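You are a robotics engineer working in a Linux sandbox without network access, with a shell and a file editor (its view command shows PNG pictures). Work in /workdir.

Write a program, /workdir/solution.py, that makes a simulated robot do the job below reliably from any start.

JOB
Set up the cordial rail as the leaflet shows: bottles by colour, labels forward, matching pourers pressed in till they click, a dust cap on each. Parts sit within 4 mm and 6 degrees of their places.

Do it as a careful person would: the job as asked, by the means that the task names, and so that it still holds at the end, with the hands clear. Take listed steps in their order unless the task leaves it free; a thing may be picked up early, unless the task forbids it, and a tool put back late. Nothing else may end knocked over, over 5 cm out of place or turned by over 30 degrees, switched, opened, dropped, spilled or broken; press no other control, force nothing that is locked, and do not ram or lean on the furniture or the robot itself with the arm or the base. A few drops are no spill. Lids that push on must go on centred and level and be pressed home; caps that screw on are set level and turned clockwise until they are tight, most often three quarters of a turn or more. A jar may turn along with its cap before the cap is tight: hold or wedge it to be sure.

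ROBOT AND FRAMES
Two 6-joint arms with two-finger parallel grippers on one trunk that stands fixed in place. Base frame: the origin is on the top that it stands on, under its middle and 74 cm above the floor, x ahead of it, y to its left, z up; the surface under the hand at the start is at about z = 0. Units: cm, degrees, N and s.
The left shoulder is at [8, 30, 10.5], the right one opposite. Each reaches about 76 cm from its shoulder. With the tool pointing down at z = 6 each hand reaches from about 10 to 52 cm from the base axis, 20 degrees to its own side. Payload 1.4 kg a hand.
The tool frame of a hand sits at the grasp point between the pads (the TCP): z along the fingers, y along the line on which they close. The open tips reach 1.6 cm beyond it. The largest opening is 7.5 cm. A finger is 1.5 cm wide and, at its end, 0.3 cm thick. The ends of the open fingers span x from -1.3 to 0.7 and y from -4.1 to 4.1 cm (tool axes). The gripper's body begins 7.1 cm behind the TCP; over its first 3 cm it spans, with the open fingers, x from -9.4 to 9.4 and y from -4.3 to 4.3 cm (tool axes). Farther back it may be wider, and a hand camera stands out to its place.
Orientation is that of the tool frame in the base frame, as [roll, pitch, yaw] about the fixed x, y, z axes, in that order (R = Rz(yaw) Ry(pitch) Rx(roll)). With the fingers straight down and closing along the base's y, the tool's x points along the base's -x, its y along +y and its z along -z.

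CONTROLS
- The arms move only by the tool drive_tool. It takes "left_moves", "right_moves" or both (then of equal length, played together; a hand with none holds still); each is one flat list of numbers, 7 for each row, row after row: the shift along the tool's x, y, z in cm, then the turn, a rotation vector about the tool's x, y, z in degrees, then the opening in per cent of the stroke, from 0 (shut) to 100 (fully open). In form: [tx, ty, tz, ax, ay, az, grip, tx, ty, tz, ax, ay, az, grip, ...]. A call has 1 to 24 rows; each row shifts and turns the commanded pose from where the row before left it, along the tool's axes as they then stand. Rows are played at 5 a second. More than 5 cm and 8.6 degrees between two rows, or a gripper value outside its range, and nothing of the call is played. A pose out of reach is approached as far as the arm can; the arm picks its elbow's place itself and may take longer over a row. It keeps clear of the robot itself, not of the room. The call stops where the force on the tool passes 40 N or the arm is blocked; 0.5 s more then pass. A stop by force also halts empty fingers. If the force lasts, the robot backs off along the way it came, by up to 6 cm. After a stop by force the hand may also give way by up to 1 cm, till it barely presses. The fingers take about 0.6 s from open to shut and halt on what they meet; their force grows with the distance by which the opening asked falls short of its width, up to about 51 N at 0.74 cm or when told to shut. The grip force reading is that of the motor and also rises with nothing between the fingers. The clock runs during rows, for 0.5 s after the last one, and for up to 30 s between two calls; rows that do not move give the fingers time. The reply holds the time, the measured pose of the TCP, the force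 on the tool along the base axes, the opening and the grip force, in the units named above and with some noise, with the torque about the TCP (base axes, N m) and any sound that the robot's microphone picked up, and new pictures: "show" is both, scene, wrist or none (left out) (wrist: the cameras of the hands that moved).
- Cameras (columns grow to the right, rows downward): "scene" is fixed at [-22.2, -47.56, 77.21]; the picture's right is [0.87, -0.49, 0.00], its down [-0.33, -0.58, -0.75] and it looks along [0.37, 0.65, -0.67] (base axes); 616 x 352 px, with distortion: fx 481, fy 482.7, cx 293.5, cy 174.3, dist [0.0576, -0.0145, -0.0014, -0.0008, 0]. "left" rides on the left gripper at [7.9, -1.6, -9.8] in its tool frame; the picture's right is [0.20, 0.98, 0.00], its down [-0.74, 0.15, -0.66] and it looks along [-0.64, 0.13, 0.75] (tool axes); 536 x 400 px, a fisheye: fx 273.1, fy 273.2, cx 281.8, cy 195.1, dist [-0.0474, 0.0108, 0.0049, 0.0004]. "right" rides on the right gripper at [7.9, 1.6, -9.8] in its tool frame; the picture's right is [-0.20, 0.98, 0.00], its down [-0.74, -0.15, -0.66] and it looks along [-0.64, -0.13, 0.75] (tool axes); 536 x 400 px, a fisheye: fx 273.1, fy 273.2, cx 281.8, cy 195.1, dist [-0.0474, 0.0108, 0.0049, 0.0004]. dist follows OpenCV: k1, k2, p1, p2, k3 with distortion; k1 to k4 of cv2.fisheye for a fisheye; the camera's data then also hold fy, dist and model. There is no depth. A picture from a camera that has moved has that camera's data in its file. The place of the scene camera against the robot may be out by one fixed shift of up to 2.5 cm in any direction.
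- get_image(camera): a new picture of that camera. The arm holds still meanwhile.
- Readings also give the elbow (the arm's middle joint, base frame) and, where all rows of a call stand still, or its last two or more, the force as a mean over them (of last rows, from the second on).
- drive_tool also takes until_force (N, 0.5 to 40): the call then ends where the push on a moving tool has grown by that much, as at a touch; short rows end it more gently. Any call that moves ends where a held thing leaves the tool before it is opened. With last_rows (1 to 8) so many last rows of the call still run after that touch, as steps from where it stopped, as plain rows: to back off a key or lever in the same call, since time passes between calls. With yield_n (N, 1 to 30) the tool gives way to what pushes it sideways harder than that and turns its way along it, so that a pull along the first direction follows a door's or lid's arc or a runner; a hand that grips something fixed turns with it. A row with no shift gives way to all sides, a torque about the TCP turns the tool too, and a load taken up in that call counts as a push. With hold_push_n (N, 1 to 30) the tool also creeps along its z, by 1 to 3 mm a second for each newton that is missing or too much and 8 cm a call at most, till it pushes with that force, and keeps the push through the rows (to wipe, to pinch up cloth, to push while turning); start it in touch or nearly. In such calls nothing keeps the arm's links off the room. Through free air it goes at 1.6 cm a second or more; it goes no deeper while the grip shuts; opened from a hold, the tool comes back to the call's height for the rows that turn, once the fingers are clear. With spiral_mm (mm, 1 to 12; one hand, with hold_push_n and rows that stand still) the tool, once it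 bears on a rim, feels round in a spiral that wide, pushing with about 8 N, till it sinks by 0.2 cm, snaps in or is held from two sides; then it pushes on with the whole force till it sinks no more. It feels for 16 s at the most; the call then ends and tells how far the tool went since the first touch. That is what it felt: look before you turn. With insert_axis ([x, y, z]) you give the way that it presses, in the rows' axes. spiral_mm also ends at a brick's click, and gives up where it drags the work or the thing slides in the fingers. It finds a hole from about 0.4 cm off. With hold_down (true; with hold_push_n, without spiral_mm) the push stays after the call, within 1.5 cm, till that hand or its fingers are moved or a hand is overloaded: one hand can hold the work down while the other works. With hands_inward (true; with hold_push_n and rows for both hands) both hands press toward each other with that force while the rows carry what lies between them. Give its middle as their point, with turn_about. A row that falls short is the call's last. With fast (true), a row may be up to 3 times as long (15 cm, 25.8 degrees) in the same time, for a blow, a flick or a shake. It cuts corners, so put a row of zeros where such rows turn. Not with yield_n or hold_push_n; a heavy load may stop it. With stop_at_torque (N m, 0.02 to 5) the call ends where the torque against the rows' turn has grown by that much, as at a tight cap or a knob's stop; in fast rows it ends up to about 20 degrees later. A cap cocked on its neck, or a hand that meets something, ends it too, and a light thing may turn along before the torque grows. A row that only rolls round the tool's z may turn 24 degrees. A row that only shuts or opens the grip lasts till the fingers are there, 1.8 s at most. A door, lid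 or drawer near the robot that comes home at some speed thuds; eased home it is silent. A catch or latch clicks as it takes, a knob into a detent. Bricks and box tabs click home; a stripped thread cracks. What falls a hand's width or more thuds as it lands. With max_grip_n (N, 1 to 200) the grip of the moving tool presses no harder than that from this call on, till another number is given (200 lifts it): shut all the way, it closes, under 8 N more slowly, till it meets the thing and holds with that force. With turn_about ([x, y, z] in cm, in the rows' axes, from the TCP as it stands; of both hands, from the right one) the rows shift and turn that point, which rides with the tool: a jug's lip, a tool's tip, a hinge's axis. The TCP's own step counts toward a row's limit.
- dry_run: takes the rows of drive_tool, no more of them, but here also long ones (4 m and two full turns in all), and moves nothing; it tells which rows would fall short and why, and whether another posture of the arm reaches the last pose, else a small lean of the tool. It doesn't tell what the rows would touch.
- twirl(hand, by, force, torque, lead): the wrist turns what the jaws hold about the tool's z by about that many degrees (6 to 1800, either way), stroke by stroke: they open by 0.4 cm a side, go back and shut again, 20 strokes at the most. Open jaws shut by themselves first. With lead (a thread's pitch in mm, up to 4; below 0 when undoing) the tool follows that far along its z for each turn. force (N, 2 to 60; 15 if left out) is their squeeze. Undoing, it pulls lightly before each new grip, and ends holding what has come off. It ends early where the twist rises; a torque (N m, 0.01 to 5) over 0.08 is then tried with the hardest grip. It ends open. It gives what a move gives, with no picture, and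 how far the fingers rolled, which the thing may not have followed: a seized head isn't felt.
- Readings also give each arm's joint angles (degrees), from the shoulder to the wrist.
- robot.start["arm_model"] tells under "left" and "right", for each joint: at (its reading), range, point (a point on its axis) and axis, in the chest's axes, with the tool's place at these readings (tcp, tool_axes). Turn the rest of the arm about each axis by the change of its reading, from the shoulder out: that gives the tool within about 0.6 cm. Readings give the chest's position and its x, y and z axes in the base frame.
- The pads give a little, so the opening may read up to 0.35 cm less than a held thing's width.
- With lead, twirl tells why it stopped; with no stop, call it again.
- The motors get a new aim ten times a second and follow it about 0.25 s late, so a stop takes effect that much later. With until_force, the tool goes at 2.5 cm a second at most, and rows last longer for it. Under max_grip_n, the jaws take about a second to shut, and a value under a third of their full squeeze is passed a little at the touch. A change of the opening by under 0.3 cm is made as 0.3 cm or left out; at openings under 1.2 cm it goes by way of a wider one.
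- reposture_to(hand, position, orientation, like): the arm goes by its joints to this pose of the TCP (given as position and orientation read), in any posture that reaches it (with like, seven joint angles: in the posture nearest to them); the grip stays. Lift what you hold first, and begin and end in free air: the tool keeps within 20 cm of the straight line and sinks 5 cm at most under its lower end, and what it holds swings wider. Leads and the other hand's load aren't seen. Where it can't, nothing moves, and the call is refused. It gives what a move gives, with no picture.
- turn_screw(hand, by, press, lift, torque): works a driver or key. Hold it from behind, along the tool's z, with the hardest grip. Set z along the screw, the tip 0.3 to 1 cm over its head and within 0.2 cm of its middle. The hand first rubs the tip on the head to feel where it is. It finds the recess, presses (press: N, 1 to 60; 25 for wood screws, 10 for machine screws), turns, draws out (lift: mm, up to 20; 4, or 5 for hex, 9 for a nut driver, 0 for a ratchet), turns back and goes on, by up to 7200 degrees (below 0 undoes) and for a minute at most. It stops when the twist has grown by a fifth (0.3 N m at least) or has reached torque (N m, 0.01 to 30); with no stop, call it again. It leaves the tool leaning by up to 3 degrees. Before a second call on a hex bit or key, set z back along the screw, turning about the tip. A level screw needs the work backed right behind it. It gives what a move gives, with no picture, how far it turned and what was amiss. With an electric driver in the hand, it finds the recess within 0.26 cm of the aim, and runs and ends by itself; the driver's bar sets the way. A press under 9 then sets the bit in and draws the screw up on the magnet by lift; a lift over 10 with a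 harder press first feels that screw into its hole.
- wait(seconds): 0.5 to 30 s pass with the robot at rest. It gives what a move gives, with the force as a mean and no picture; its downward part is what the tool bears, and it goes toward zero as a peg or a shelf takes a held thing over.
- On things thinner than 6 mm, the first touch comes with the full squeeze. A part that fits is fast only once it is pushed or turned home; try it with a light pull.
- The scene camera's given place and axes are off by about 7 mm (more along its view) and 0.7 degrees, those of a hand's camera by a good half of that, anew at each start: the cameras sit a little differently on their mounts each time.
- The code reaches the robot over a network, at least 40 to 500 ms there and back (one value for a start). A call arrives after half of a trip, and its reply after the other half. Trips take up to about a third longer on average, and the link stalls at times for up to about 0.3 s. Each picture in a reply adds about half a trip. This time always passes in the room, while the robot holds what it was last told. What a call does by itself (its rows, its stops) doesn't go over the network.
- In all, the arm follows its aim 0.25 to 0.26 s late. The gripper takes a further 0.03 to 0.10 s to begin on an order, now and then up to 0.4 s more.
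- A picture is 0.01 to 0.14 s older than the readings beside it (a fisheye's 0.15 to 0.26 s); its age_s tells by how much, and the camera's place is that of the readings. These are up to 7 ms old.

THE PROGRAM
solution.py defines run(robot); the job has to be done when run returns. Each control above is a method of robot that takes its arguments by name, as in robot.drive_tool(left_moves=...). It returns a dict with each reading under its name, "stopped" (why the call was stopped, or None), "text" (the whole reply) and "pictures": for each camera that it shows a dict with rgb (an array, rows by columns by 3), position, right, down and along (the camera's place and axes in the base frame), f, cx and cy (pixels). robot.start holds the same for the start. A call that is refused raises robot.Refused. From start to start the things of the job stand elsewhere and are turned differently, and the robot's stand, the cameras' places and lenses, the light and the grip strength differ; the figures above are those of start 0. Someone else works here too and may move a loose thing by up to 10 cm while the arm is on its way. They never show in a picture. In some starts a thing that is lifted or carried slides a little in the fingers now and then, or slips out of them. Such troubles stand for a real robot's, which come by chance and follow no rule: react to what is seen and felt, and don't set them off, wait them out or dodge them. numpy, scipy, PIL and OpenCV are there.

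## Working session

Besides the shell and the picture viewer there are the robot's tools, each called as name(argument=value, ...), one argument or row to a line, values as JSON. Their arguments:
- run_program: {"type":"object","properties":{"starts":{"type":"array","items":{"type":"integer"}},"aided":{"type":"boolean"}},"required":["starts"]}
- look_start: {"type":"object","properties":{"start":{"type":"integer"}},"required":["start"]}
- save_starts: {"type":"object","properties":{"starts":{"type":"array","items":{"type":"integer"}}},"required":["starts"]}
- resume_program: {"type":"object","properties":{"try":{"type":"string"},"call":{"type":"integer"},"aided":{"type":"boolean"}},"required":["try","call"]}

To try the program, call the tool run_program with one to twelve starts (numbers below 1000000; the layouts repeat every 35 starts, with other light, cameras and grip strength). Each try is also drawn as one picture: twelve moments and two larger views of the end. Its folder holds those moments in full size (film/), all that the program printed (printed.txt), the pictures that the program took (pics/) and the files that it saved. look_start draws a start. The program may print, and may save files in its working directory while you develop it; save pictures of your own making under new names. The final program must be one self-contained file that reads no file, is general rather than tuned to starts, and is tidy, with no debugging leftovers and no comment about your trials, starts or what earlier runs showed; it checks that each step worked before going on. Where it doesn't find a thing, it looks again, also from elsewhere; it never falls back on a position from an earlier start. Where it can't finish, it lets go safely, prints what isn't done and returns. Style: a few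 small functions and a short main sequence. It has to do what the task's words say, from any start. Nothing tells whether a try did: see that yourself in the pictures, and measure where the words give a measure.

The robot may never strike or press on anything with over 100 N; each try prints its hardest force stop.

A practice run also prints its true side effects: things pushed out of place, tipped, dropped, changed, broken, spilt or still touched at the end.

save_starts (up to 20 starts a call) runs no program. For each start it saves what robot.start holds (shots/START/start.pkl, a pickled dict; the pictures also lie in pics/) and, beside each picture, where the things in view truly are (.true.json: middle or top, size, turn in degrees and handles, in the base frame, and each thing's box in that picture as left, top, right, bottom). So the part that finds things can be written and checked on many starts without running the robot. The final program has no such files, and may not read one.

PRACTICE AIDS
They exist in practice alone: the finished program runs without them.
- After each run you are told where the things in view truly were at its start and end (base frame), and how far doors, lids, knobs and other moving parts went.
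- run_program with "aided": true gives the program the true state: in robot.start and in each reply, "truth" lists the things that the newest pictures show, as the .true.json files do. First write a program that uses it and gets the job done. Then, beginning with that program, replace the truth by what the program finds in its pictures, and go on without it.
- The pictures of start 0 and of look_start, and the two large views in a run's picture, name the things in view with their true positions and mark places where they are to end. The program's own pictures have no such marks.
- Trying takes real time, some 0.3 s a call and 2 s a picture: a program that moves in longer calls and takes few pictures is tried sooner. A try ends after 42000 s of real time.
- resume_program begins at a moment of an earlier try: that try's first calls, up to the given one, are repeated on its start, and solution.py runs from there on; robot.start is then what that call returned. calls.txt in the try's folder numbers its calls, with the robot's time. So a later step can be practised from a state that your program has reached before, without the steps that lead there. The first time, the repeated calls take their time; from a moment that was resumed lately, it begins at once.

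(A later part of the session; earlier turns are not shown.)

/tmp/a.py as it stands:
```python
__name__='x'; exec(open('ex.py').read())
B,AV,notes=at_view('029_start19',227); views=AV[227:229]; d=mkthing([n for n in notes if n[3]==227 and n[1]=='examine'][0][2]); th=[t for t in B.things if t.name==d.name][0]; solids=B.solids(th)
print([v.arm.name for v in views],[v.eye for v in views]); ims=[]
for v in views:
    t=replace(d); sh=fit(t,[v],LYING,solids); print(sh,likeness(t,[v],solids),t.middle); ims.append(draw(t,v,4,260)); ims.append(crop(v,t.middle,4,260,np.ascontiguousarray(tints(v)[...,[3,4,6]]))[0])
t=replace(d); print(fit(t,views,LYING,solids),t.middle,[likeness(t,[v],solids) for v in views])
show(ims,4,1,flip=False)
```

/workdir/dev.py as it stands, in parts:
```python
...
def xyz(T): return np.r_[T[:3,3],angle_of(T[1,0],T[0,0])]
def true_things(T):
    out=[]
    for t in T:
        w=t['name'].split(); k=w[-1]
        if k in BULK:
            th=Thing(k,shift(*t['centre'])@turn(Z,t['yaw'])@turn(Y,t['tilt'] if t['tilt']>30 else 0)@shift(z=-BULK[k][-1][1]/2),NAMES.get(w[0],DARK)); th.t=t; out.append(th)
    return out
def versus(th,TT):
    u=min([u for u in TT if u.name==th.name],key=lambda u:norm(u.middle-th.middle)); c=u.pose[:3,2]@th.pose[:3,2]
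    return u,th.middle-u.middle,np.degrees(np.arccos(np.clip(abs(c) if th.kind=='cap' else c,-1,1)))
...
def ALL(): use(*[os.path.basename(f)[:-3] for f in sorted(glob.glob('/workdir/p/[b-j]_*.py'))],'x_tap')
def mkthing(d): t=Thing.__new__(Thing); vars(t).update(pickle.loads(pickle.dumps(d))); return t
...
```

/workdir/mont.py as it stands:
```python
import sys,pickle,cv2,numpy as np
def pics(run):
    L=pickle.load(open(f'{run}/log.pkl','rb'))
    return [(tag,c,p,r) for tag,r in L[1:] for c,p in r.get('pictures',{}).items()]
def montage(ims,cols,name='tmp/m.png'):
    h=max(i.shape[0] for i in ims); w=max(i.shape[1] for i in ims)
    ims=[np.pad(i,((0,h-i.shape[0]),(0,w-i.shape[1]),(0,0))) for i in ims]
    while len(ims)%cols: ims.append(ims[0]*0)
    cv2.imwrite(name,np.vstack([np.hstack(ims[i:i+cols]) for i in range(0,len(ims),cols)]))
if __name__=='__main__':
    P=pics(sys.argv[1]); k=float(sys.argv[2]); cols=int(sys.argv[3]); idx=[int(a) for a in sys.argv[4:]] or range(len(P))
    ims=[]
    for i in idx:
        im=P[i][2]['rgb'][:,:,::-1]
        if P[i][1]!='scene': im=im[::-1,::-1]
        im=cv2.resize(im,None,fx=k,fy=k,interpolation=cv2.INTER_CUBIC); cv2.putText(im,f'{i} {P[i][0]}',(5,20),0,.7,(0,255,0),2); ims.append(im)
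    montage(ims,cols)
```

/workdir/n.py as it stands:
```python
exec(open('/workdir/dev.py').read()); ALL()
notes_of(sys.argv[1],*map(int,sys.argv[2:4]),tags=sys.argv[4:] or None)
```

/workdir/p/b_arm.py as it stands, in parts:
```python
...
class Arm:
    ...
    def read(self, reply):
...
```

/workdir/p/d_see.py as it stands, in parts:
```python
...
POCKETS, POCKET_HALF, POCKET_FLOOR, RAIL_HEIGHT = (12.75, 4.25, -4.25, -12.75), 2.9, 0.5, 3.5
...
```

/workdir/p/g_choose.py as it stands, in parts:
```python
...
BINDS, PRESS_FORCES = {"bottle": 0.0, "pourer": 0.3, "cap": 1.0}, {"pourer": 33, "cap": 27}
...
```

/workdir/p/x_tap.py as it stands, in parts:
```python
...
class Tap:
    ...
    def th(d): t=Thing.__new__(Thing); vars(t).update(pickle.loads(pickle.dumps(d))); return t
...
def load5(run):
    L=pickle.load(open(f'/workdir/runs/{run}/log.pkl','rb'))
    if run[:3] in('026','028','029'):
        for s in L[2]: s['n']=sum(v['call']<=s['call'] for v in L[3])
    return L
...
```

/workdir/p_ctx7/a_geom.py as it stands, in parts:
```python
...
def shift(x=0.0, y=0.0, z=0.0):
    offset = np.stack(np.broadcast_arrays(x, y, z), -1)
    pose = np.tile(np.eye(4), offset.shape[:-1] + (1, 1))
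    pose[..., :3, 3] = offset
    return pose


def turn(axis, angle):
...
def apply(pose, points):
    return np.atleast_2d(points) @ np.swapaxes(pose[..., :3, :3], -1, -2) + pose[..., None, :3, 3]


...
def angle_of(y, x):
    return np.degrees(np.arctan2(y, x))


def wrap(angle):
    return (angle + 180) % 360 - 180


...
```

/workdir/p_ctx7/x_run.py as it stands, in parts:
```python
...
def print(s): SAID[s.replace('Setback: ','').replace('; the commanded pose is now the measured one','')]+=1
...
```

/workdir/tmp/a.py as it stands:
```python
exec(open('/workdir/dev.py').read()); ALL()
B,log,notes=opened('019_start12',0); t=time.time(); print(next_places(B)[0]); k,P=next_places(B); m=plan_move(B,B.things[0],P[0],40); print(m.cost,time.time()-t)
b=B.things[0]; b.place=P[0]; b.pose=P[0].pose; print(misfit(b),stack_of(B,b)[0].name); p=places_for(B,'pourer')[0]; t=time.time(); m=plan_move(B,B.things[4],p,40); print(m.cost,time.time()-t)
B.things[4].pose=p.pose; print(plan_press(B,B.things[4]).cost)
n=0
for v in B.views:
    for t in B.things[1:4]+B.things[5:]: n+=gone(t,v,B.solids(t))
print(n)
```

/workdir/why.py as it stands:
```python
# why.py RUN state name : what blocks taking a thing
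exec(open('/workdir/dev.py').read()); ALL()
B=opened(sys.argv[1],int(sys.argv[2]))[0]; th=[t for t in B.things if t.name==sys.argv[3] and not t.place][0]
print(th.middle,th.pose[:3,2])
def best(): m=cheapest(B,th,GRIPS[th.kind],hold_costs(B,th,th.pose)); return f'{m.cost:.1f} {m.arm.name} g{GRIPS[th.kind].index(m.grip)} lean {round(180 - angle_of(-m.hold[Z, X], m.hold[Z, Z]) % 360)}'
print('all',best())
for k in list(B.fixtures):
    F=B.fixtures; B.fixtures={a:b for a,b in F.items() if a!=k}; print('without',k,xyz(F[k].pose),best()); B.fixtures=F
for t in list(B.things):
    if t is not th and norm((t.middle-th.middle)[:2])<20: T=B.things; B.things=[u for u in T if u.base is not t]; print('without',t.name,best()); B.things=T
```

View /workdir/tmp/m.png

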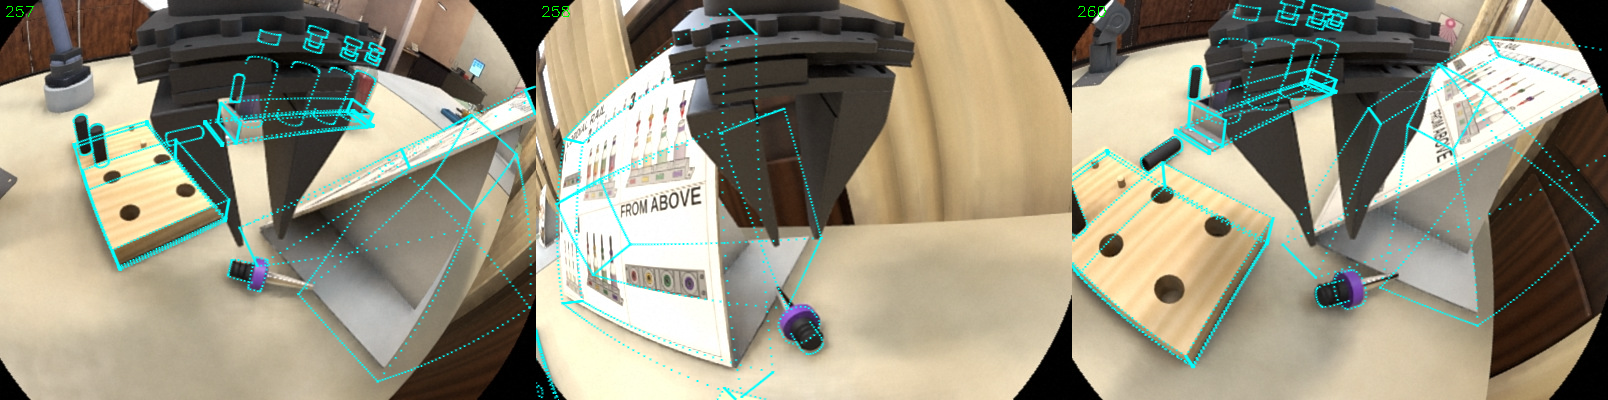

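```bash
cd /workdir && export OMP_NUM_THREADS=1; python3 - <<'E'
s=open('ex.py').read().split('\n'); open('dev.py','a').write('\n'.join(s[2:6])+'\n'); open('ex.py','w').write('\n'.join(s[:2]+s[6:]))
E
sed -i "1s/.*/exec(open('dev.py').read()); ALL()/" /tmp/a.py; python3 /tmp/a.py
```

```text
['right', 'right'] [array([ 26.04, -12.81,  19.15]), array([ 28.22, -27.65,  16.25])]
[0.6] 0.7299801 [ 34.73 -17.72   1.66]
[0.68] 0.59502023 [ 35.05 -17.24   1.31]
[0.14 0.68] [ 35.06 -17.26   1.36] [np.float32(0.24842285), np.float32(0.5998132)]
```

View /workdir/tmp/m.png

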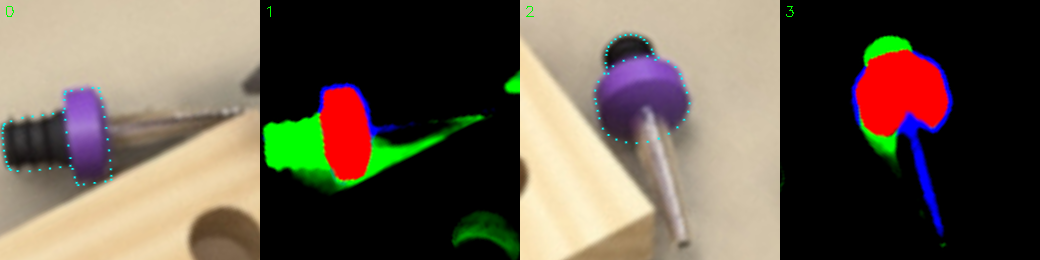

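```bash
cd /workdir && export OMP_NUM_THREADS=1; cat > ins.py <<'E'
# insertion attempts: true offset of the lower end from the pocket just before going down
exec(open('dev.py').read()); ALL()
import collections
C=collections.Counter()
for run in sorted(sum((glob.glob(f'runs/{p}_start*') for p in sys.argv[1:]),[])):
    run=run[5:]; log,notes,S,V,_=load5(run); out=[]; fin={}
    for v in V:
        for t in v['truth'] or []: fin[t['name']]=t
    notes=[n for n in notes if n[1] in('held','down','seat','refit')]
    for i,(c,tag,d,vi,a) in enumerate(notes):
        if tag=='down' and notes[i-2][1]=='seat':
            ok=a[0][2]<BINDS[d['kind']]+.9 and norm(a[0][:2])<.7; C[d['kind'],bool(ok)]+=1
            if d['kind']=='bottle' and not ok:
                h,s,rf=notes[i-4],notes[i-5],notes[i-6]; th=mkthing(h[2]); u,e,an=versus(th,true_things(V[h[3]]['truth'])); rail=mkthing(s[2])
                out.append(f"v{h[3]} e{e[:2].round(1)} rail{(apply(rail.pose,(0,POCKETS[th.colour],0))[0]-fin[u.t['name']]['centre'])[:2].round(1)}{rf[4][0]:.1f} t{u.t['tilt']}")
    L=fin.get('leaflet'); l=S[0]['fix'][2]['pose']
    print(run,L and xyz(inv(shift(*L['centre'][:2])@turn(Z,L['yaw']+90)@shift(-9.65))@l).round(1),' | '.join(out[:4]),len(out))
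print(C,L)
E
python3 ins.py 028 029
```

```text
028_start0 [-1.6  0.1 -0.2  3.2]  0
028_start10 [-0.8  1.6 -0.5  0.3] v43 e[0.  0.6] rail[0.6 0.9]0.3 t1 | v51 e[0.1 0.6] rail[0.6 0.9]0.2 t2 | v59 e[0.1 0.4] rail[0.6 0.9]0.3 t1 | v67 e[0.  0.6] rail[0.6 0.9]0.2 t1 6
028_start11 [-0.6  0.7 -0.8 -0.7] v80 e[-0.1  0.1] rail[-0.2 -0.1]0.5 t1 1
028_start12 [-0.9  0.4 -0.3 -0.3]  0
028_start3 [-0.9  0.8 -0.7 -0.7]  0
028_start33 [-0.7  0.3  0.1 -0.9] v161 e[ 0.5 -0.7] rail[ 0.4 -0.7]0.4 t0 1
028_start4 [-0.9 -0.1 -0.3  1.2]  0
028_start6 [-0.8  0.7 -0.5 -0.1]  0
028_start7 [-0.9  0.5 -0.4  0.3]  0
029_start13 [-0.7  0.1 -0.4 -0.2]  0
029_start14 [-1.1  0.  -0.6 -1.2] v130 e[-0.3 -0. ] rail[-0.7 -0.4]0.3 t1 | v153 e[0.1 0.1] rail[0.2 0.1]0.7 t1 2
029_start15 [-0.6  0.6 -0.5 -0.8]  0
029_start16 [-1.2  0.8 -0.6 -0.6]  0
029_start17 [-0.5  0.5 -0.5 -0.2]  0
029_start18 [-0.7  0.2 -0.2 -0.3]  0
029_start19 [-0.8  0.1 -0.3  0.7]  0
029_start20 [-0.7  0.6 -0.5 -0.2] v95 e[-0.1  0. ] rail[-0.2 -0.3]0.4 t0 1
029_start7 [-0.8  0.1 -0.4  1.3]  0
Counter({('bottle', True): 84, ('pourer', True): 70, ('cap', True): 69, ('bottle', False): 11, ('cap', False): 4}) {'name': 'leaflet', 'centre': [54.1, -2.1, 13.3], 'size': [42.0, 19.3, 26.5], 'yaw': -86.0, 'tilt': 0, 'foot_top_z': [0.0, 26.5]}
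```

```bash
cd /workdir && export OMP_NUM_THREADS=1; python3 n.py 029_start17 310 415 move held gripped | cut -c1-170; python3 - <<'E'
exec(open('dev.py').read()); ALL()
log,notes,S,V,_=load5('029_start17')
print([(vi,round(wrap(angle_of(d['pose'][1,0],d['pose'][0,0])+90))) for c,tag,d,vi,a in notes if 300<c<415 and d and d['kind']=='bottle' and tag in('examine','refit','held')])
E
python3 why.py 029_start14 18 "purple pourer"; python3 n.py 029_start14 776 910 move setback| cut -c1-100
```

```text
330 gripped purple bottle 5.15
333 held purple bottle v85 [0.88] 5.15 | true [50.8, 32.4, 12.3] t1 y172 err [-0.02  0.36 -0.07] tilt 2.0
343 held purple bottle v89 [0.57 0.8 ] 5.15 | true [35.5, -17.8, 13.2] t2 y-161 err [0.17 0.18 0.18] tilt 1.9
348 held purple bottle v91 [0.45 0.78] 5.15 | true [35.9, -17.7, 12.3] t1 y-159 err [0.13 0.24 0.24] tilt 1.0
360 held purple bottle v95 [0.71 0.82] 5.15 | true [35.6, -17.5, 13.4] t1 y-150 err [0.09 0.3  0.02] tilt 0.7
372 held purple bottle v99 [0.45 0.76] 5.15 | true [35.5, -17.7, 11.9] t2 y-160 err [0.17 0.25 0.12] tilt 3.0
384 held purple bottle v103 [0.58 0.84] 5.15 | true [36.1, -17.8, 13.7] t2 y-154 err [0.1  0.28 0.03] tilt 1.3
396 held purple bottle v107 [0.56 0.78] 5.15 | true [35.8, -17.5, 11.6] t1 y-160 err [0.15 0.22 0.22] tilt 1.7
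400 held purple bottle v109 [0.5  0.53] 5.15 | true [35.5, -17.6, 12.5] t1 y-159 err [0.27 0.23 0.2 ] tilt 0.8
412 held purple bottle v113 [0.69 0.79] 5.15 | true [35.7, -17.1, 11.9] t2 y-151 err [0.21 0.26 0.08] tilt 2.7
[(78, 172), (79, 172), (83, 172), (84, 172), (85, 172), (89, -161), (91, -130), (95, -151), (99, -127), (103, -155), (107, -160), (109, -128), (113, -152)]
[ 43.11 -19.86   1.16] [1.   0.07 0.01]
782 move red pourer 11.09 right 1 100 True
889 move green pourer 13.27 left 3 -70 False
905 setback  the left arm fell shortTraceback (most recent call last):
  File "/workdir/why.py", line 6, in <module>
    print('all',best())
                ~~~~^^
  File "/workdir/why.py", line 5, in best
    def best(): m=cheapest(B,th,GRIPS[th.kind],hold_costs(B,th,th.pose)); return f'{m.cost:.1f} {m.arm.name} g{GRIPS[th.kind].index(m.grip)} lean {round(180 - angle_of(-m.hold[Z, X], m.hold[Z, Z]) % 360)}'
                                               ~~~~~~~~~~^^^^^^^^^^^^^^
TypeError: hold_costs() missing 1 required positional argument: 'solids'
```

```bash
cd /workdir && export OMP_NUM_THREADS=1; sed -i 's/m=cheapest(B,th,GRIPS\[th.kind\],hold_costs(B,th,th.pose))/m=plan_take(B,th,obstacles(B,th))/; s/g{GRIPS\[th.kind\].index(m.grip)}/h{m.grip.height} s{getattr(m.grip,"skew",0)}/' why.py; python3 why.py 029_start14 18 "purple pourer"; cat c.py; cat lab.py; H=10 N=250 python3 c.py 029_start17 88 89 90 91 98 99
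```

```text
[ 43.11 -19.86   1.16] [1.   0.07 0.01]
all inf left h4.3 s0 lean -50
without rail [ 42.9   13.39   0.06 -45.27] inf left h4.3 s0 lean -50
without holder [ 24.46 -12.21   0.   -36.9 ] 16.4 left h1.0 s0 lean -130
without leaflet [ 52.5    3.24  -0.63 -38.23] 2.9 right h4.3 s0 lean 90
exec(open('/workdir/dev.py').read()); ALL()
run=sys.argv[1]; vis=list(map(int,sys.argv[2:])); B,log,notes=opened(run); ims=[]; H=float(os.environ.get('H',5)); N=int(os.environ.get('N',300))
for vi in vis:
    v=B.views[vi]; T=[mkthing(d) for c,tag,d,k,a in notes if k==vi and d]; th=T[0]
    im,pr=crop(v,th.middle,H*(2.2 if th.kind=='bottle' else 1),N)
    if not os.environ.get('RAW'):
        for t in T: dots(im,pr(apply(t.pose,outline(t,v.eye)[0])),r=.5)
    ims.append(im)
show(ims,min(len(ims),1500//N),flip=False,labels=vis)
exec(open('/workdir/dev.py').read()); ALL()
R=[];Hh=[]
for run in sys.argv[1:]:
    B,log,notes=opened(run); rail=B.fixtures['rail']; ry=angle_of(rail.pose[Y,X],rail.pose[X,X]); print(run,'rail yaw',round(ry,2))
    for c,tag,d,vi,a in notes:
        if tag=='inspect':
            th=mkthing(d)
            try: u,e,an=versus(th,true_things(B.views[vi].truth))
            except ValueError: continue
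            if norm(e)>1.5: continue
            if th.kind=='bottle':
                az=[angle_of(*apply(inv(th.pose),B.views[k].eye)[0,1::-1]) for k in (vi-1,vi)]
                R.append((th.colour,wrap(angle_of(th.pose[Y,X],th.pose[X,X])+90-u.t['yaw']),*az,a[0]))
            else: Hh.append((th.kind=='cap',a[1][1]-(u.t['centre'][2]-(20.8 if th.kind=='cap' else 18.8)),a[0]))
R=np.array(R);Hh=np.array(Hh)
for c in range(4): r=R[R[:,0]==c]; print(COLOURS[c],len(r),r[:,1].mean().round(1),r[:,1].std().round(1),np.abs(r[:,1]).max().round(1),'share',r[:,4].min().round(2))
for nm,m in(('both+',(R[:,2]>0)&(R[:,3]>0)),('both-',(R[:,2]<0)&(R[:,3]<0)),('opp',R[:,2]*R[:,3]<0)): print(nm,m.sum(),R[m,1].mean().round(1),R[m,1].std().round(1))
for k in(0,1): h=Hh[Hh[:,0]==k]; print('cap' if k else 'pourer','height err',h[:,1].mean().round(2),h[:,1].std().round(2),h[:,1].max().round(2),'share',h[:,2].min().round(2))
```

View /workdir/tmp/m.png

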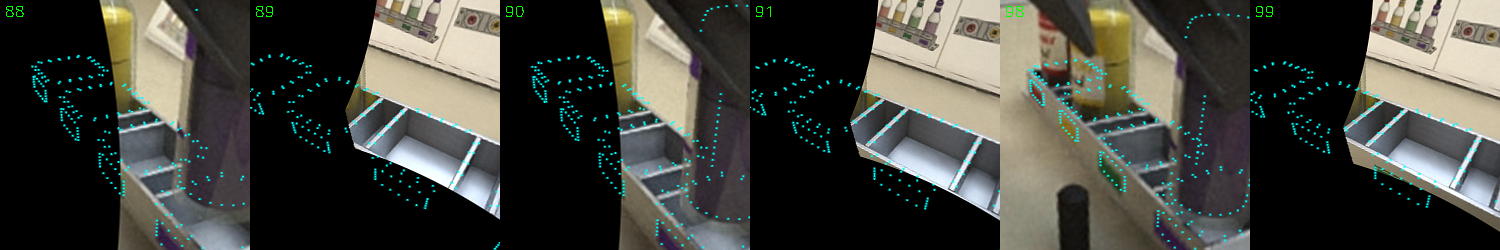

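```bash
cd /workdir && cat mk.sh && wc -l p/*.py && cat p/a_geom.py p/b_arm.py
```

```text
#!/bin/bash
# mk.sh [run state] -> practice build
cd /workdir; cat p/[a-j]_*.py p/x_tap.py p/${X:-x_run}.py > solution.py
if [ -n "$1" ]; then echo "RESUME=('$1',$2)" >> solution.py; python3 -c "
import pickle;S=pickle.load(open('runs/$1/log.pkl','rb'))[2][$2];print('resume call',S['call'],S['tag'])"; else echo "RESUME=None" >> solution.py; fi
python3 -c "import ast;ast.parse(open('solution.py').read())"
  202 p/a_geom.py
  185 p/b_arm.py
  149 p/c_view.py
  246 p/d_see.py
  190 p/e_find.py
  206 p/f_move.py
  194 p/g_choose.py
  224 p/h_handle.py
  240 p/i_main.py
   12 p/x_caps.py
   21 p/x_dry.py
   21 p/x_fric.py
   10 p/x_run.py
    6 p/x_survey.py
   60 p/x_tap.py
 1966 total
"""Sets up the cordial rail: bottles by colour, labels forward, pourers pressed in, a dust cap on each.

Units are cm, degrees and N. Poses are 4 x 4 matrices; most functions also take stacks of them.
"""
from collections import deque
from contextlib import suppress
from copy import copy
from dataclasses import dataclass, field, replace
from functools import lru_cache, partial
from itertools import combinations, permutations, product

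import cv2
import numpy as np
from numpy.linalg import inv, norm
from scipy import sparse
from scipy.optimize import least_squares
from scipy.sparse.csgraph import dijkstra
from scipy.spatial.distance import cdist
from scipy.spatial.transform import Rotation

X, Y, Z = 0, 1, 2
UP = np.array([0.0, 0.0, 1.0])


class Setback(Exception):
    """A step did not work out; it may be tried again."""


# ---------------------------------------------------------------- geometry

def shift(x=0.0, y=0.0, z=0.0):
    offset = np.stack(np.broadcast_arrays(x, y, z), -1)
    pose = np.tile(np.eye(4), offset.shape[:-1] + (1, 1))
    pose[..., :3, 3] = offset
    return pose


def turn(axis, angle):
    pose = np.tile(np.eye(4), np.shape(angle) + (1, 1))
    j, k = (axis + 1) % 3, (axis + 2) % 3
    pose[..., j, j] = pose[..., k, k] = np.cos(np.radians(angle))
    pose[..., k, j] = np.sin(np.radians(angle))
    pose[..., j, k] = -pose[..., k, j]
    return pose


def nudge(step):
    """The pose that a shift and a rotation vector lead to."""
    pose = shift(*np.moveaxis(step[..., :3], -1, 0))
    pose[..., :3, :3] = Rotation.from_rotvec(step[..., 3:], degrees=True).as_matrix()
    return pose


def twist(pose):
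    """Shift and rotation vector of a pose: the inverse of nudge."""
    return np.concatenate([pose[..., :3, 3], Rotation.from_matrix(pose[..., :3, :3]).as_rotvec(degrees=True)], -1)


def apply(pose, points):
    return np.atleast_2d(points) @ np.swapaxes(pose[..., :3, :3], -1, -2) + pose[..., None, :3, 3]


def unit(vectors):
    return vectors / (norm(vectors, axis=-1, keepdims=True) + 1e-12)


def angle_of(y, x):
    return np.degrees(np.arctan2(y, x))


def wrap(angle):
    return (angle + 180) % 360 - 180


def level(pose):
    return shift(*pose[:3, 3]) @ turn(Z, angle_of(pose[Y, X], pose[X, X]))


def grid(*axes):
    """All combinations of the given values, one flat array for each axis."""
    return [values.ravel() for values in np.meshgrid(*axes, indexing="ij")]


@dataclass
class Solid:
    """A box about its pose whose sides are grown by a radius: with no width and depth, a cylinder."""
    pose: np.ndarray
    half: tuple
    radius: float = 0.0

    def distance(self, points):
        out = np.abs((points - self.pose[:3, 3]) @ self.pose[:3, :3]) - self.half
        side = np.hypot(np.maximum(out[..., 0], 0), np.maximum(out[..., 1], 0)) - self.radius
        return np.where((side > 0) & (out[..., 2] > 0), np.hypot(side, out[..., 2]), np.maximum(side, out[..., 2]))

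    def hides(self, points, eye):
        """Whether it stands between points and an eye."""
        start, way = (points - self.pose[:3, 3]) @ self.pose[:3, :3], (eye - points) @ self.pose[:3, :3] + 1e-9
        half = (self.half + np.array([1, 1, 0]) * self.radius) * np.sign(way)
        enter, leave = ((-half - start) / way).max(-1).clip(0.01), ((half - start) / way).min(-1).clip(None, 1)
        nearest = np.clip(-(start * way)[..., :2].sum(-1) / (way * way)[..., :2].sum(-1), enter, leave)
        return (enter < leave) & (norm((start + nearest[..., None] * way)[..., :2], axis=-1) < self.radius + norm(self.half[:2]))


def pointing(origin, direction):
    x, y, z = np.moveaxis(direction, -1, 0)
    return shift(*np.moveaxis(origin, -1, 0)) @ turn(Z, angle_of(y, x)) @ turn(Y, angle_of(np.hypot(x, y), z))


def rod(start, end, radius):
    span = np.subtract(end, start)
    return Solid(pointing(start + span / 2, span), (0, 0, norm(span) / 2), radius)


# ---------------------------------------------------------------- kinematics

BASES = {"left": np.array([6.0, 30.0, 10.5]), "right": np.array([6.0, -30.0, 10.5])}
SHOULDER, UPPER, FORE, WRIST, HAND, CRANK, BEND = 2.0, 26.4, 25.22, 7.4, 16.6, 4.4, 13.76
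LOWEST = np.array([-144.0, -86.0, 22.0, -86.0, -80.0, -117.0])
HIGHEST = np.array([144.0, 116.0, 172.0, 86.0, 80.0, 117.0])
JOINT_AXES = (Z, Y, Y, Y, X, Z)
LINK_WEIGHTS = ((1, (0, 0, UPPER / 2), 12.8), (2, (0, 0, FORE / 2), 8.8), (3, (0, 0, WRIST), 4.9), (5, (0.3, 0, 7), 8.8))


def links(base, joints):
    """The frames of the six joints and, last, that of the tool."""
    q = np.moveaxis(joints, -1, 0)
    steps = (shift(*base), shift(SHOULDER), shift(z=UPPER), shift(z=FORE), shift(z=WRIST), np.eye(4))
    frames = [np.eye(4)]
    for step, axis, angle in zip(steps, JOINT_AXES, (q[0], q[1], q[2] - BEND, q[3] + BEND, q[4], q[5])):
        frames.append(frames[-1] @ step @ turn(axis, angle))
    return frames[1:] + [frames[-1] @ shift(CRANK, 0, HAND)]


def joints_for(base, tool):
    """Joint angles that put the tool at a pose; NaN where it is too far."""
    x, y, z = np.moveaxis(apply(tool, (-CRANK, 0, -HAND))[..., 0, :] - base, -1, 0)
    swing = angle_of(y, x)
    hand = turn(Z, -swing) @ tool
    dip = (np.arctan2(hand[..., 0, 2], hand[..., 2, 2]) + 1) % (2 * np.pi) - 1
    out, up = np.hypot(x, y) - SHOULDER - WRIST * np.sin(dip), z - WRIST * np.cos(dip)
    cosine = (out ** 2 + up ** 2 - UPPER ** 2 - FORE ** 2) / (2 * UPPER * FORE)
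    elbow = np.arccos(np.where(np.abs(cosine) < 1, cosine, np.nan))
    lean = np.arctan2(out, up) - np.arctan2(FORE * np.sin(elbow), UPPER + FORE * cosine)
    return np.stack([swing, np.degrees(lean), np.degrees(elbow) + BEND, np.degrees(dip - lean - elbow) - BEND,
                     -np.degrees(np.arcsin(np.clip(hand[..., 1, 2], -1, 1))),
                     angle_of(hand[..., 1, 0], hand[..., 1, 1])], -1)


def torques(frames, point, force):
    """Joint torques (N m) from a force at a point."""
    return np.stack([(np.cross(point - frame[..., :3, 3], force) * frame[..., :3, axis]).sum(-1)
                     for frame, axis in zip(frames, JOINT_AXES)], -1) / 100


def sag(joints, load=0.0):
    """How far the links hang beyond their motors, through play and flex, with a weight in the hand."""
    frames = links(np.zeros(3), joints)
    torque = sum(torques(frames, apply(frames[link], middle)[..., 0, :], -weight * UP) * (np.arange(6) <= link)
                 for link, middle, weight in LINK_WEIGHTS + ((6, (0, 0, 0), load),))
    play = np.tanh(torque / (1, 0.5, 0.5, 0.1, 0.1, 0.1)) * (0, 0.21, 0.2, 0.27, 0.19, 0.19)
    return play + torque * (0, 0.04, 0.04, 0.17, 0.17, 0.17)


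def body_balls(name, gap):
    """Balls (x, y, z, radius) that fill the upper arm, the forearm, the wrist and the hand, by their frame's index."""
    fingers = [(x, side * (gap / 2 + radius), z, radius) for side in (-1, 1)
               for z, back, front, radius, count in ((1.45, -0.7, 0.45, 0.15, 2), (0.7, -1.25, 0.55, 0.2, 3),
                                                     (-0.2, -1.9, 0.6, 0.28, 3), (-1.4, -2.9, 0.7, 0.45, 3),
                                                     (-2.8, -4.1, 0.75, 0.8, 3), (-4.5, -6.1, 0.9, 1.3, 3),
                                                     (-6.3, -9.0, 1.1, 1.5, 4))
               for x in np.linspace(back + radius, front - radius, count)]
    plate = [(x, y, -8.7, 2.2) for x in (-7.9, -4.2, -0.5) for y in (-2.9, 0, 2.9)]
    side = np.sign(MOUNTS[name][Y, 3])
    camera = [(8.7, 1.75 * side, -10.7, 2.4), (5, side, -11.2, 1.9), (1.5, 0, -11.2, 1.9)]
    return {1: np.array([(0, 0, z, 4.2) for z in np.linspace(19, UPPER, 3)]),
            2: np.array([(-4.5 * (1 - z / FORE), 0, z, 4.3) for z in np.linspace(2, FORE, 6)]),
            3: np.array([(-6.6, 0, WRIST, 4.3), (-5, 0, 4, 3.5)]),
            6: np.array(fingers + plate + camera + [(-CRANK, 0, z, 3.8) for z in (-12, -15.5, -19)])}


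# ---------------------------------------------------------------- cameras

MOUNTS = {"left": shift(7.87, -1.45, -9.75) @ turn(Z, 78.35) @ turn(X, -41.07),
          "right": shift(7.99, 1.62, -9.74) @ turn(Z, 101.75) @ turn(X, -41.07)}


def project(lens, points):
    """Pixels of points that are given in the frame of a hand's fisheye camera."""
    off_axis = np.hypot(points[..., 0], points[..., 1]) + 1e-9
    angle = np.arctan2(off_axis, points[..., 2])
    scale = angle * np.polyval([*lens["dist"][::-1], 1], angle ** 2) / off_axis
    return points[..., :2] * scale[..., None] * (lens["f"], lens["fy"]) + (lens["cx"], lens["cy"])


def sight_lines(lens, pixels):
    """Unit vectors through pixels, in the camera's frame."""
    flat = (np.asarray(pixels, float) - (lens["cx"], lens["cy"])) / (lens["f"], lens["fy"])
    bent = angle = norm(flat, axis=-1, keepdims=True) + 1e-9
    for _ in range(6):
        angle = bent / np.polyval([*lens["dist"][::-1], 1], angle ** 2)
    return np.concatenate([flat / bent * np.sin(angle), np.cos(angle)], -1)


# ---------------------------------------------------------------- driving an arm

FRICTION = np.array([0.45, 0.85, 1.05, 1.0, 0.75, 0.7])
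STIFFNESS = np.radians([80, 80, 80, 10, 10, 10])
LEVERS = np.array([0.7, 0.7, 0.6, 0.42, 0.3, 0.15])
STROKE = 7.5
RANDOM = np.random.default_rng(0)


def refined(path, step):
    """A path of postures with more of them in between, about so many cm apart."""
    return np.vstack([np.linspace(a, b, int(norm((b - a) * LEVERS) / step) + 2) for a, b in zip(path, path[1:])])


def paced(path, pace):
    """One posture for each row along a path, easing in and out."""
    path = refined(path, 1.0)
    tools = links(np.zeros(3), path)[-1]
    covered = np.r_[0, np.cumsum(norm(twist(inv(tools[:-1]) @ tools[1:]) * (1, 1, 1, 0.5, 0.5, 0.5), axis=1) + 1e-6)]
    rows = np.arange(1, covered[-1] / pace + 5)
    marks = np.cumsum(np.minimum(rows, rows[::-1]).clip(0, 4))
    return np.transpose([np.interp(marks / marks[-1] * covered[-1], covered, angles) for angles in path.T])


def spring(motors, load):
    """How far the soft motors have to be aimed beyond their place to bear a load, or to press with a negative one."""
    frames = links(np.zeros(3), motors)
    return torques(frames, frames[-1][..., :3, 3], load * UP) / STIFFNESS


class Arm:
    """One arm. Its motors are what the robot reads; its joints are where the links really stand."""

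    def __init__(self, robot, name, bench):
        self.robot, self.name, self.bench, self.lens = robot, name, bench, robot.start["pictures"][name]
        self.heading, self.friction, self.opening, self.load = np.zeros(6), FRICTION, STROKE, 0.0
        self.handled = self.held = self.held_by = self.in_hand = self.tip_pixels = self.table_colour = None
        self.mishaps = []
        self.set_errors(np.zeros(15))
        self.read(robot.start)
        self.first_bent, self.first_position = self.bent, robot.start[name + "_position"]
        self.aim, self.command = self.motors, self.reading

    def set_errors(self, errors):
        """Takes on six joint offsets, the shift and turn of the camera on its mount, and the shift of the base."""
        self.errors, self.offsets = errors, errors[:6]
        self.mount, self.base = MOUNTS[self.name] @ nudge(errors[6:12]), BASES[self.name] + errors[12:]

    def read(self, reply):
        roll, pitch, yaw = reply[self.name + "_orientation"]
        self.reading = shift(*reply[self.name + "_position"]) @ turn(Z, yaw) @ turn(Y, pitch) @ turn(X, roll)
        self.motors, self.gap = joints_for(BASES[self.name], self.reading), reply[self.name + "_finger_gap"]
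        self.posture = reply[self.name + "_joint angles"]
        if self.handled:
            self.handled.clicked |= any(sound in str(reply.get("heard")) for sound in ("click", "snap"))
        if self.held:
            self.held.pose = self.tool @ self.in_hand

    @property
    def other(self):
        return self.bench.arms[self is self.bench.arms[0]]

    @property
    def bent(self):
        return self.motors + sag(self.motors, self.load) - self.heading * (0.16, 0, 0, 0, 0, 0)

    @property
    def joints(self):
        return self.bent + self.offsets

    @property
    def tool(self):
        return links(self.base, self.joints)[-1]

    def leeway(self, joints):
        """How far postures are from the end of a joint's range, or from bringing the wrist over the base."""
        wrist = UPPER * np.sin(np.radians(joints[..., 1])) + FORE * np.sin(np.radians(joints[..., 1:3].sum(-1) - BEND))
        wrist = SHOULDER + wrist + WRIST * np.sin(np.radians(joints[..., 1:4].sum(-1)))
        ranges = np.minimum(joints - self.offsets - LOWEST, HIGHEST - joints + self.offsets).min(-1)
        return np.nan_to_num(np.minimum(ranges, 3 * (wrist - 4)), nan=-99)

    def solve(self, tools):
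        joints = joints_for(self.base, tools)
        if np.min(self.leeway(joints)) < -2:
            raise Setback("a pose is out of reach")
        return joints

    def play(self, aims, **options):
        """Sends motor angles as steps of the tool. A stop ends a press; a row that falls short leaves it on."""
        rows, before, self.bench.busy = [], self.command, self
        for tool in links(BASES[self.name], np.array(aims))[-1]:
            whole = twist(inv(self.command) @ tool)
            for left in range(int(max(norm(whole[:3]) / 4.8, norm(whole[3:]) / 8.4)) + 1, 0, -1):
                step = np.round(twist(inv(self.command) @ tool) / left, 2)
                self.command = self.command @ nudge(step)
                rows += [*step.tolist(), round(100 * self.opening / STROKE, 1)]
        for first in range(0, len(rows), 7 * 24):
            try:
                reply = self.robot.drive_tool(**{self.name + "_moves": rows[first:first + 7 * 24]}, **options)
            except self.robot.Refused as refusal:
                raise Setback(str(refusal)) from refusal
            self.read(reply)
            if reply["stopped"] or "out of reach" in reply["text"]:
                if reply["stopped"] or self.load >= 0:
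                    self.aim, before, self.load = self.motors, self.reading, max(self.load, 0)
                self.command = before
                raise Setback(reply["stopped"] or f"the {self.name} arm fell short")
        self.aim = aims[-1]

    def follow(self, path, pace=3.5):
        """Moves through postures, leading each motor by its friction, which it learns on the way."""
        goals = paced(np.vstack([self.joints, path]), pace) - self.offsets
        reached, run, aims = self.motors, np.zeros(6), []
        for goal in goals - sag(goals, self.load):
            moving = np.abs(goal - reached) > np.where(np.sign(goal - reached) == self.heading, 0, 0.2)
            heading = np.where(moving, np.sign(goal - reached), self.heading)
            run = run * (heading == self.heading) + moving * np.abs(goal - reached)
            reached, self.heading = np.where(moving, goal, reached), heading
            aims.append(reached + heading * self.friction + spring(reached, self.load))
        self.play(aims + aims[-1:])
        felt = np.clip(self.lead * self.heading, 0.4 * FRICTION, 1.6 * FRICTION)
        self.friction = np.where(run > 1.5, 0.65 * self.friction + 0.35 * felt, self.friction)

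    @property
    def lead(self):
        return self.aim - self.motors - spring(self.motors, self.load)

    def line_to(self, tool, step):
        whole = twist(inv(self.tool) @ tool)
        count = int(norm(whole * (1, 1, 1, 0.1, 0.1, 0.1)) / step) + 1
        return self.tool @ nudge(np.outer(np.arange(1, count + 1) / count, whole))

    def slide(self, tool):
        self.follow(self.solve(self.line_to(tool, 0.5)), pace=1.0)
        self.expect(tool)

    def expect(self, tool):
        note("lag", None, None, norm((self.tool - tool)[:3, 3]))
        if norm((self.tool - tool)[:3, 3]) > 1.3 + 0.6 * abs(self.load):
            raise Setback(f"the {self.name} hand is held up")

    def correct(self, tool):
        """One step toward a pose nearby; no motor leads by much more than its friction, so a touch stays light."""
        step = self.solve(tool) - self.joints
        moving = np.abs(step) * LEVERS > np.where(np.sign(step) == self.heading, 0.01, 0.06)
        lead = np.clip(self.lead * np.sign(step), 0.75 * self.friction, 2 * self.friction) * np.sign(step)
        self.heading = np.where(moving, np.sign(step), self.heading)
        self.play(self.aim + np.outer((0.6, 1, 1), moving * (step + lead - self.lead)))

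    def creep(self, tool, step, tolerance):
        """Goes to a pose nearby in small steps, correcting each by the readings."""
        for pose in self.line_to(tool, step)[:-1]:
            self.correct(pose)
            self.expect(pose)
        for _ in range(7):
            if norm(np.r_[(self.tool - tool)[:3, 3] * (1, 1, 0.5), 0.08 * twist(inv(tool) @ self.tool)[3:]]) > tolerance:
                self.correct(tool)

    def bear(self, load, joints):
        """Eases over to aiming at a posture with a load in the hand, or pressing down there with a negative one."""
        rows, self.load = int(abs(load - self.load) / 1.5) + 3, load
        aim = joints - self.offsets - sag(self.motors, load) + self.heading * self.friction + spring(self.motors, load)
        self.play(np.linspace(self.aim, aim, rows)[1:])

    def relax(self):
        """Eases off until the motors neither push nor pull."""
        for _ in range(1 + (self.load < 0)):
            rest = self.motors + sag(self.motors, self.load) - sag(self.motors)
            rows, self.load = int(abs(self.load) / 2.5) + 3, 0.0
            self.play(np.linspace(self.aim, rest, rows)[1:])

    def grip(self, opening, force=200):
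        self.opening = min(opening, STROKE)
        self.play([self.aim] * 4, max_grip_n=force)

    def take_command(self):
        """Makes sure of the commanded pose, which rows only move by steps that the robot may cut short."""
        command = links(BASES[self.name], self.aim)[-1]
        angles = Rotation.from_matrix(command[:3, :3]).as_euler("xyz", degrees=True)
        with suppress(self.robot.Refused):
            self.read(self.robot.reposture_to(hand=self.name, position=command[:3, 3].tolist(),
                                              orientation=angles.tolist(), like=self.posture))
            self.command = command
```

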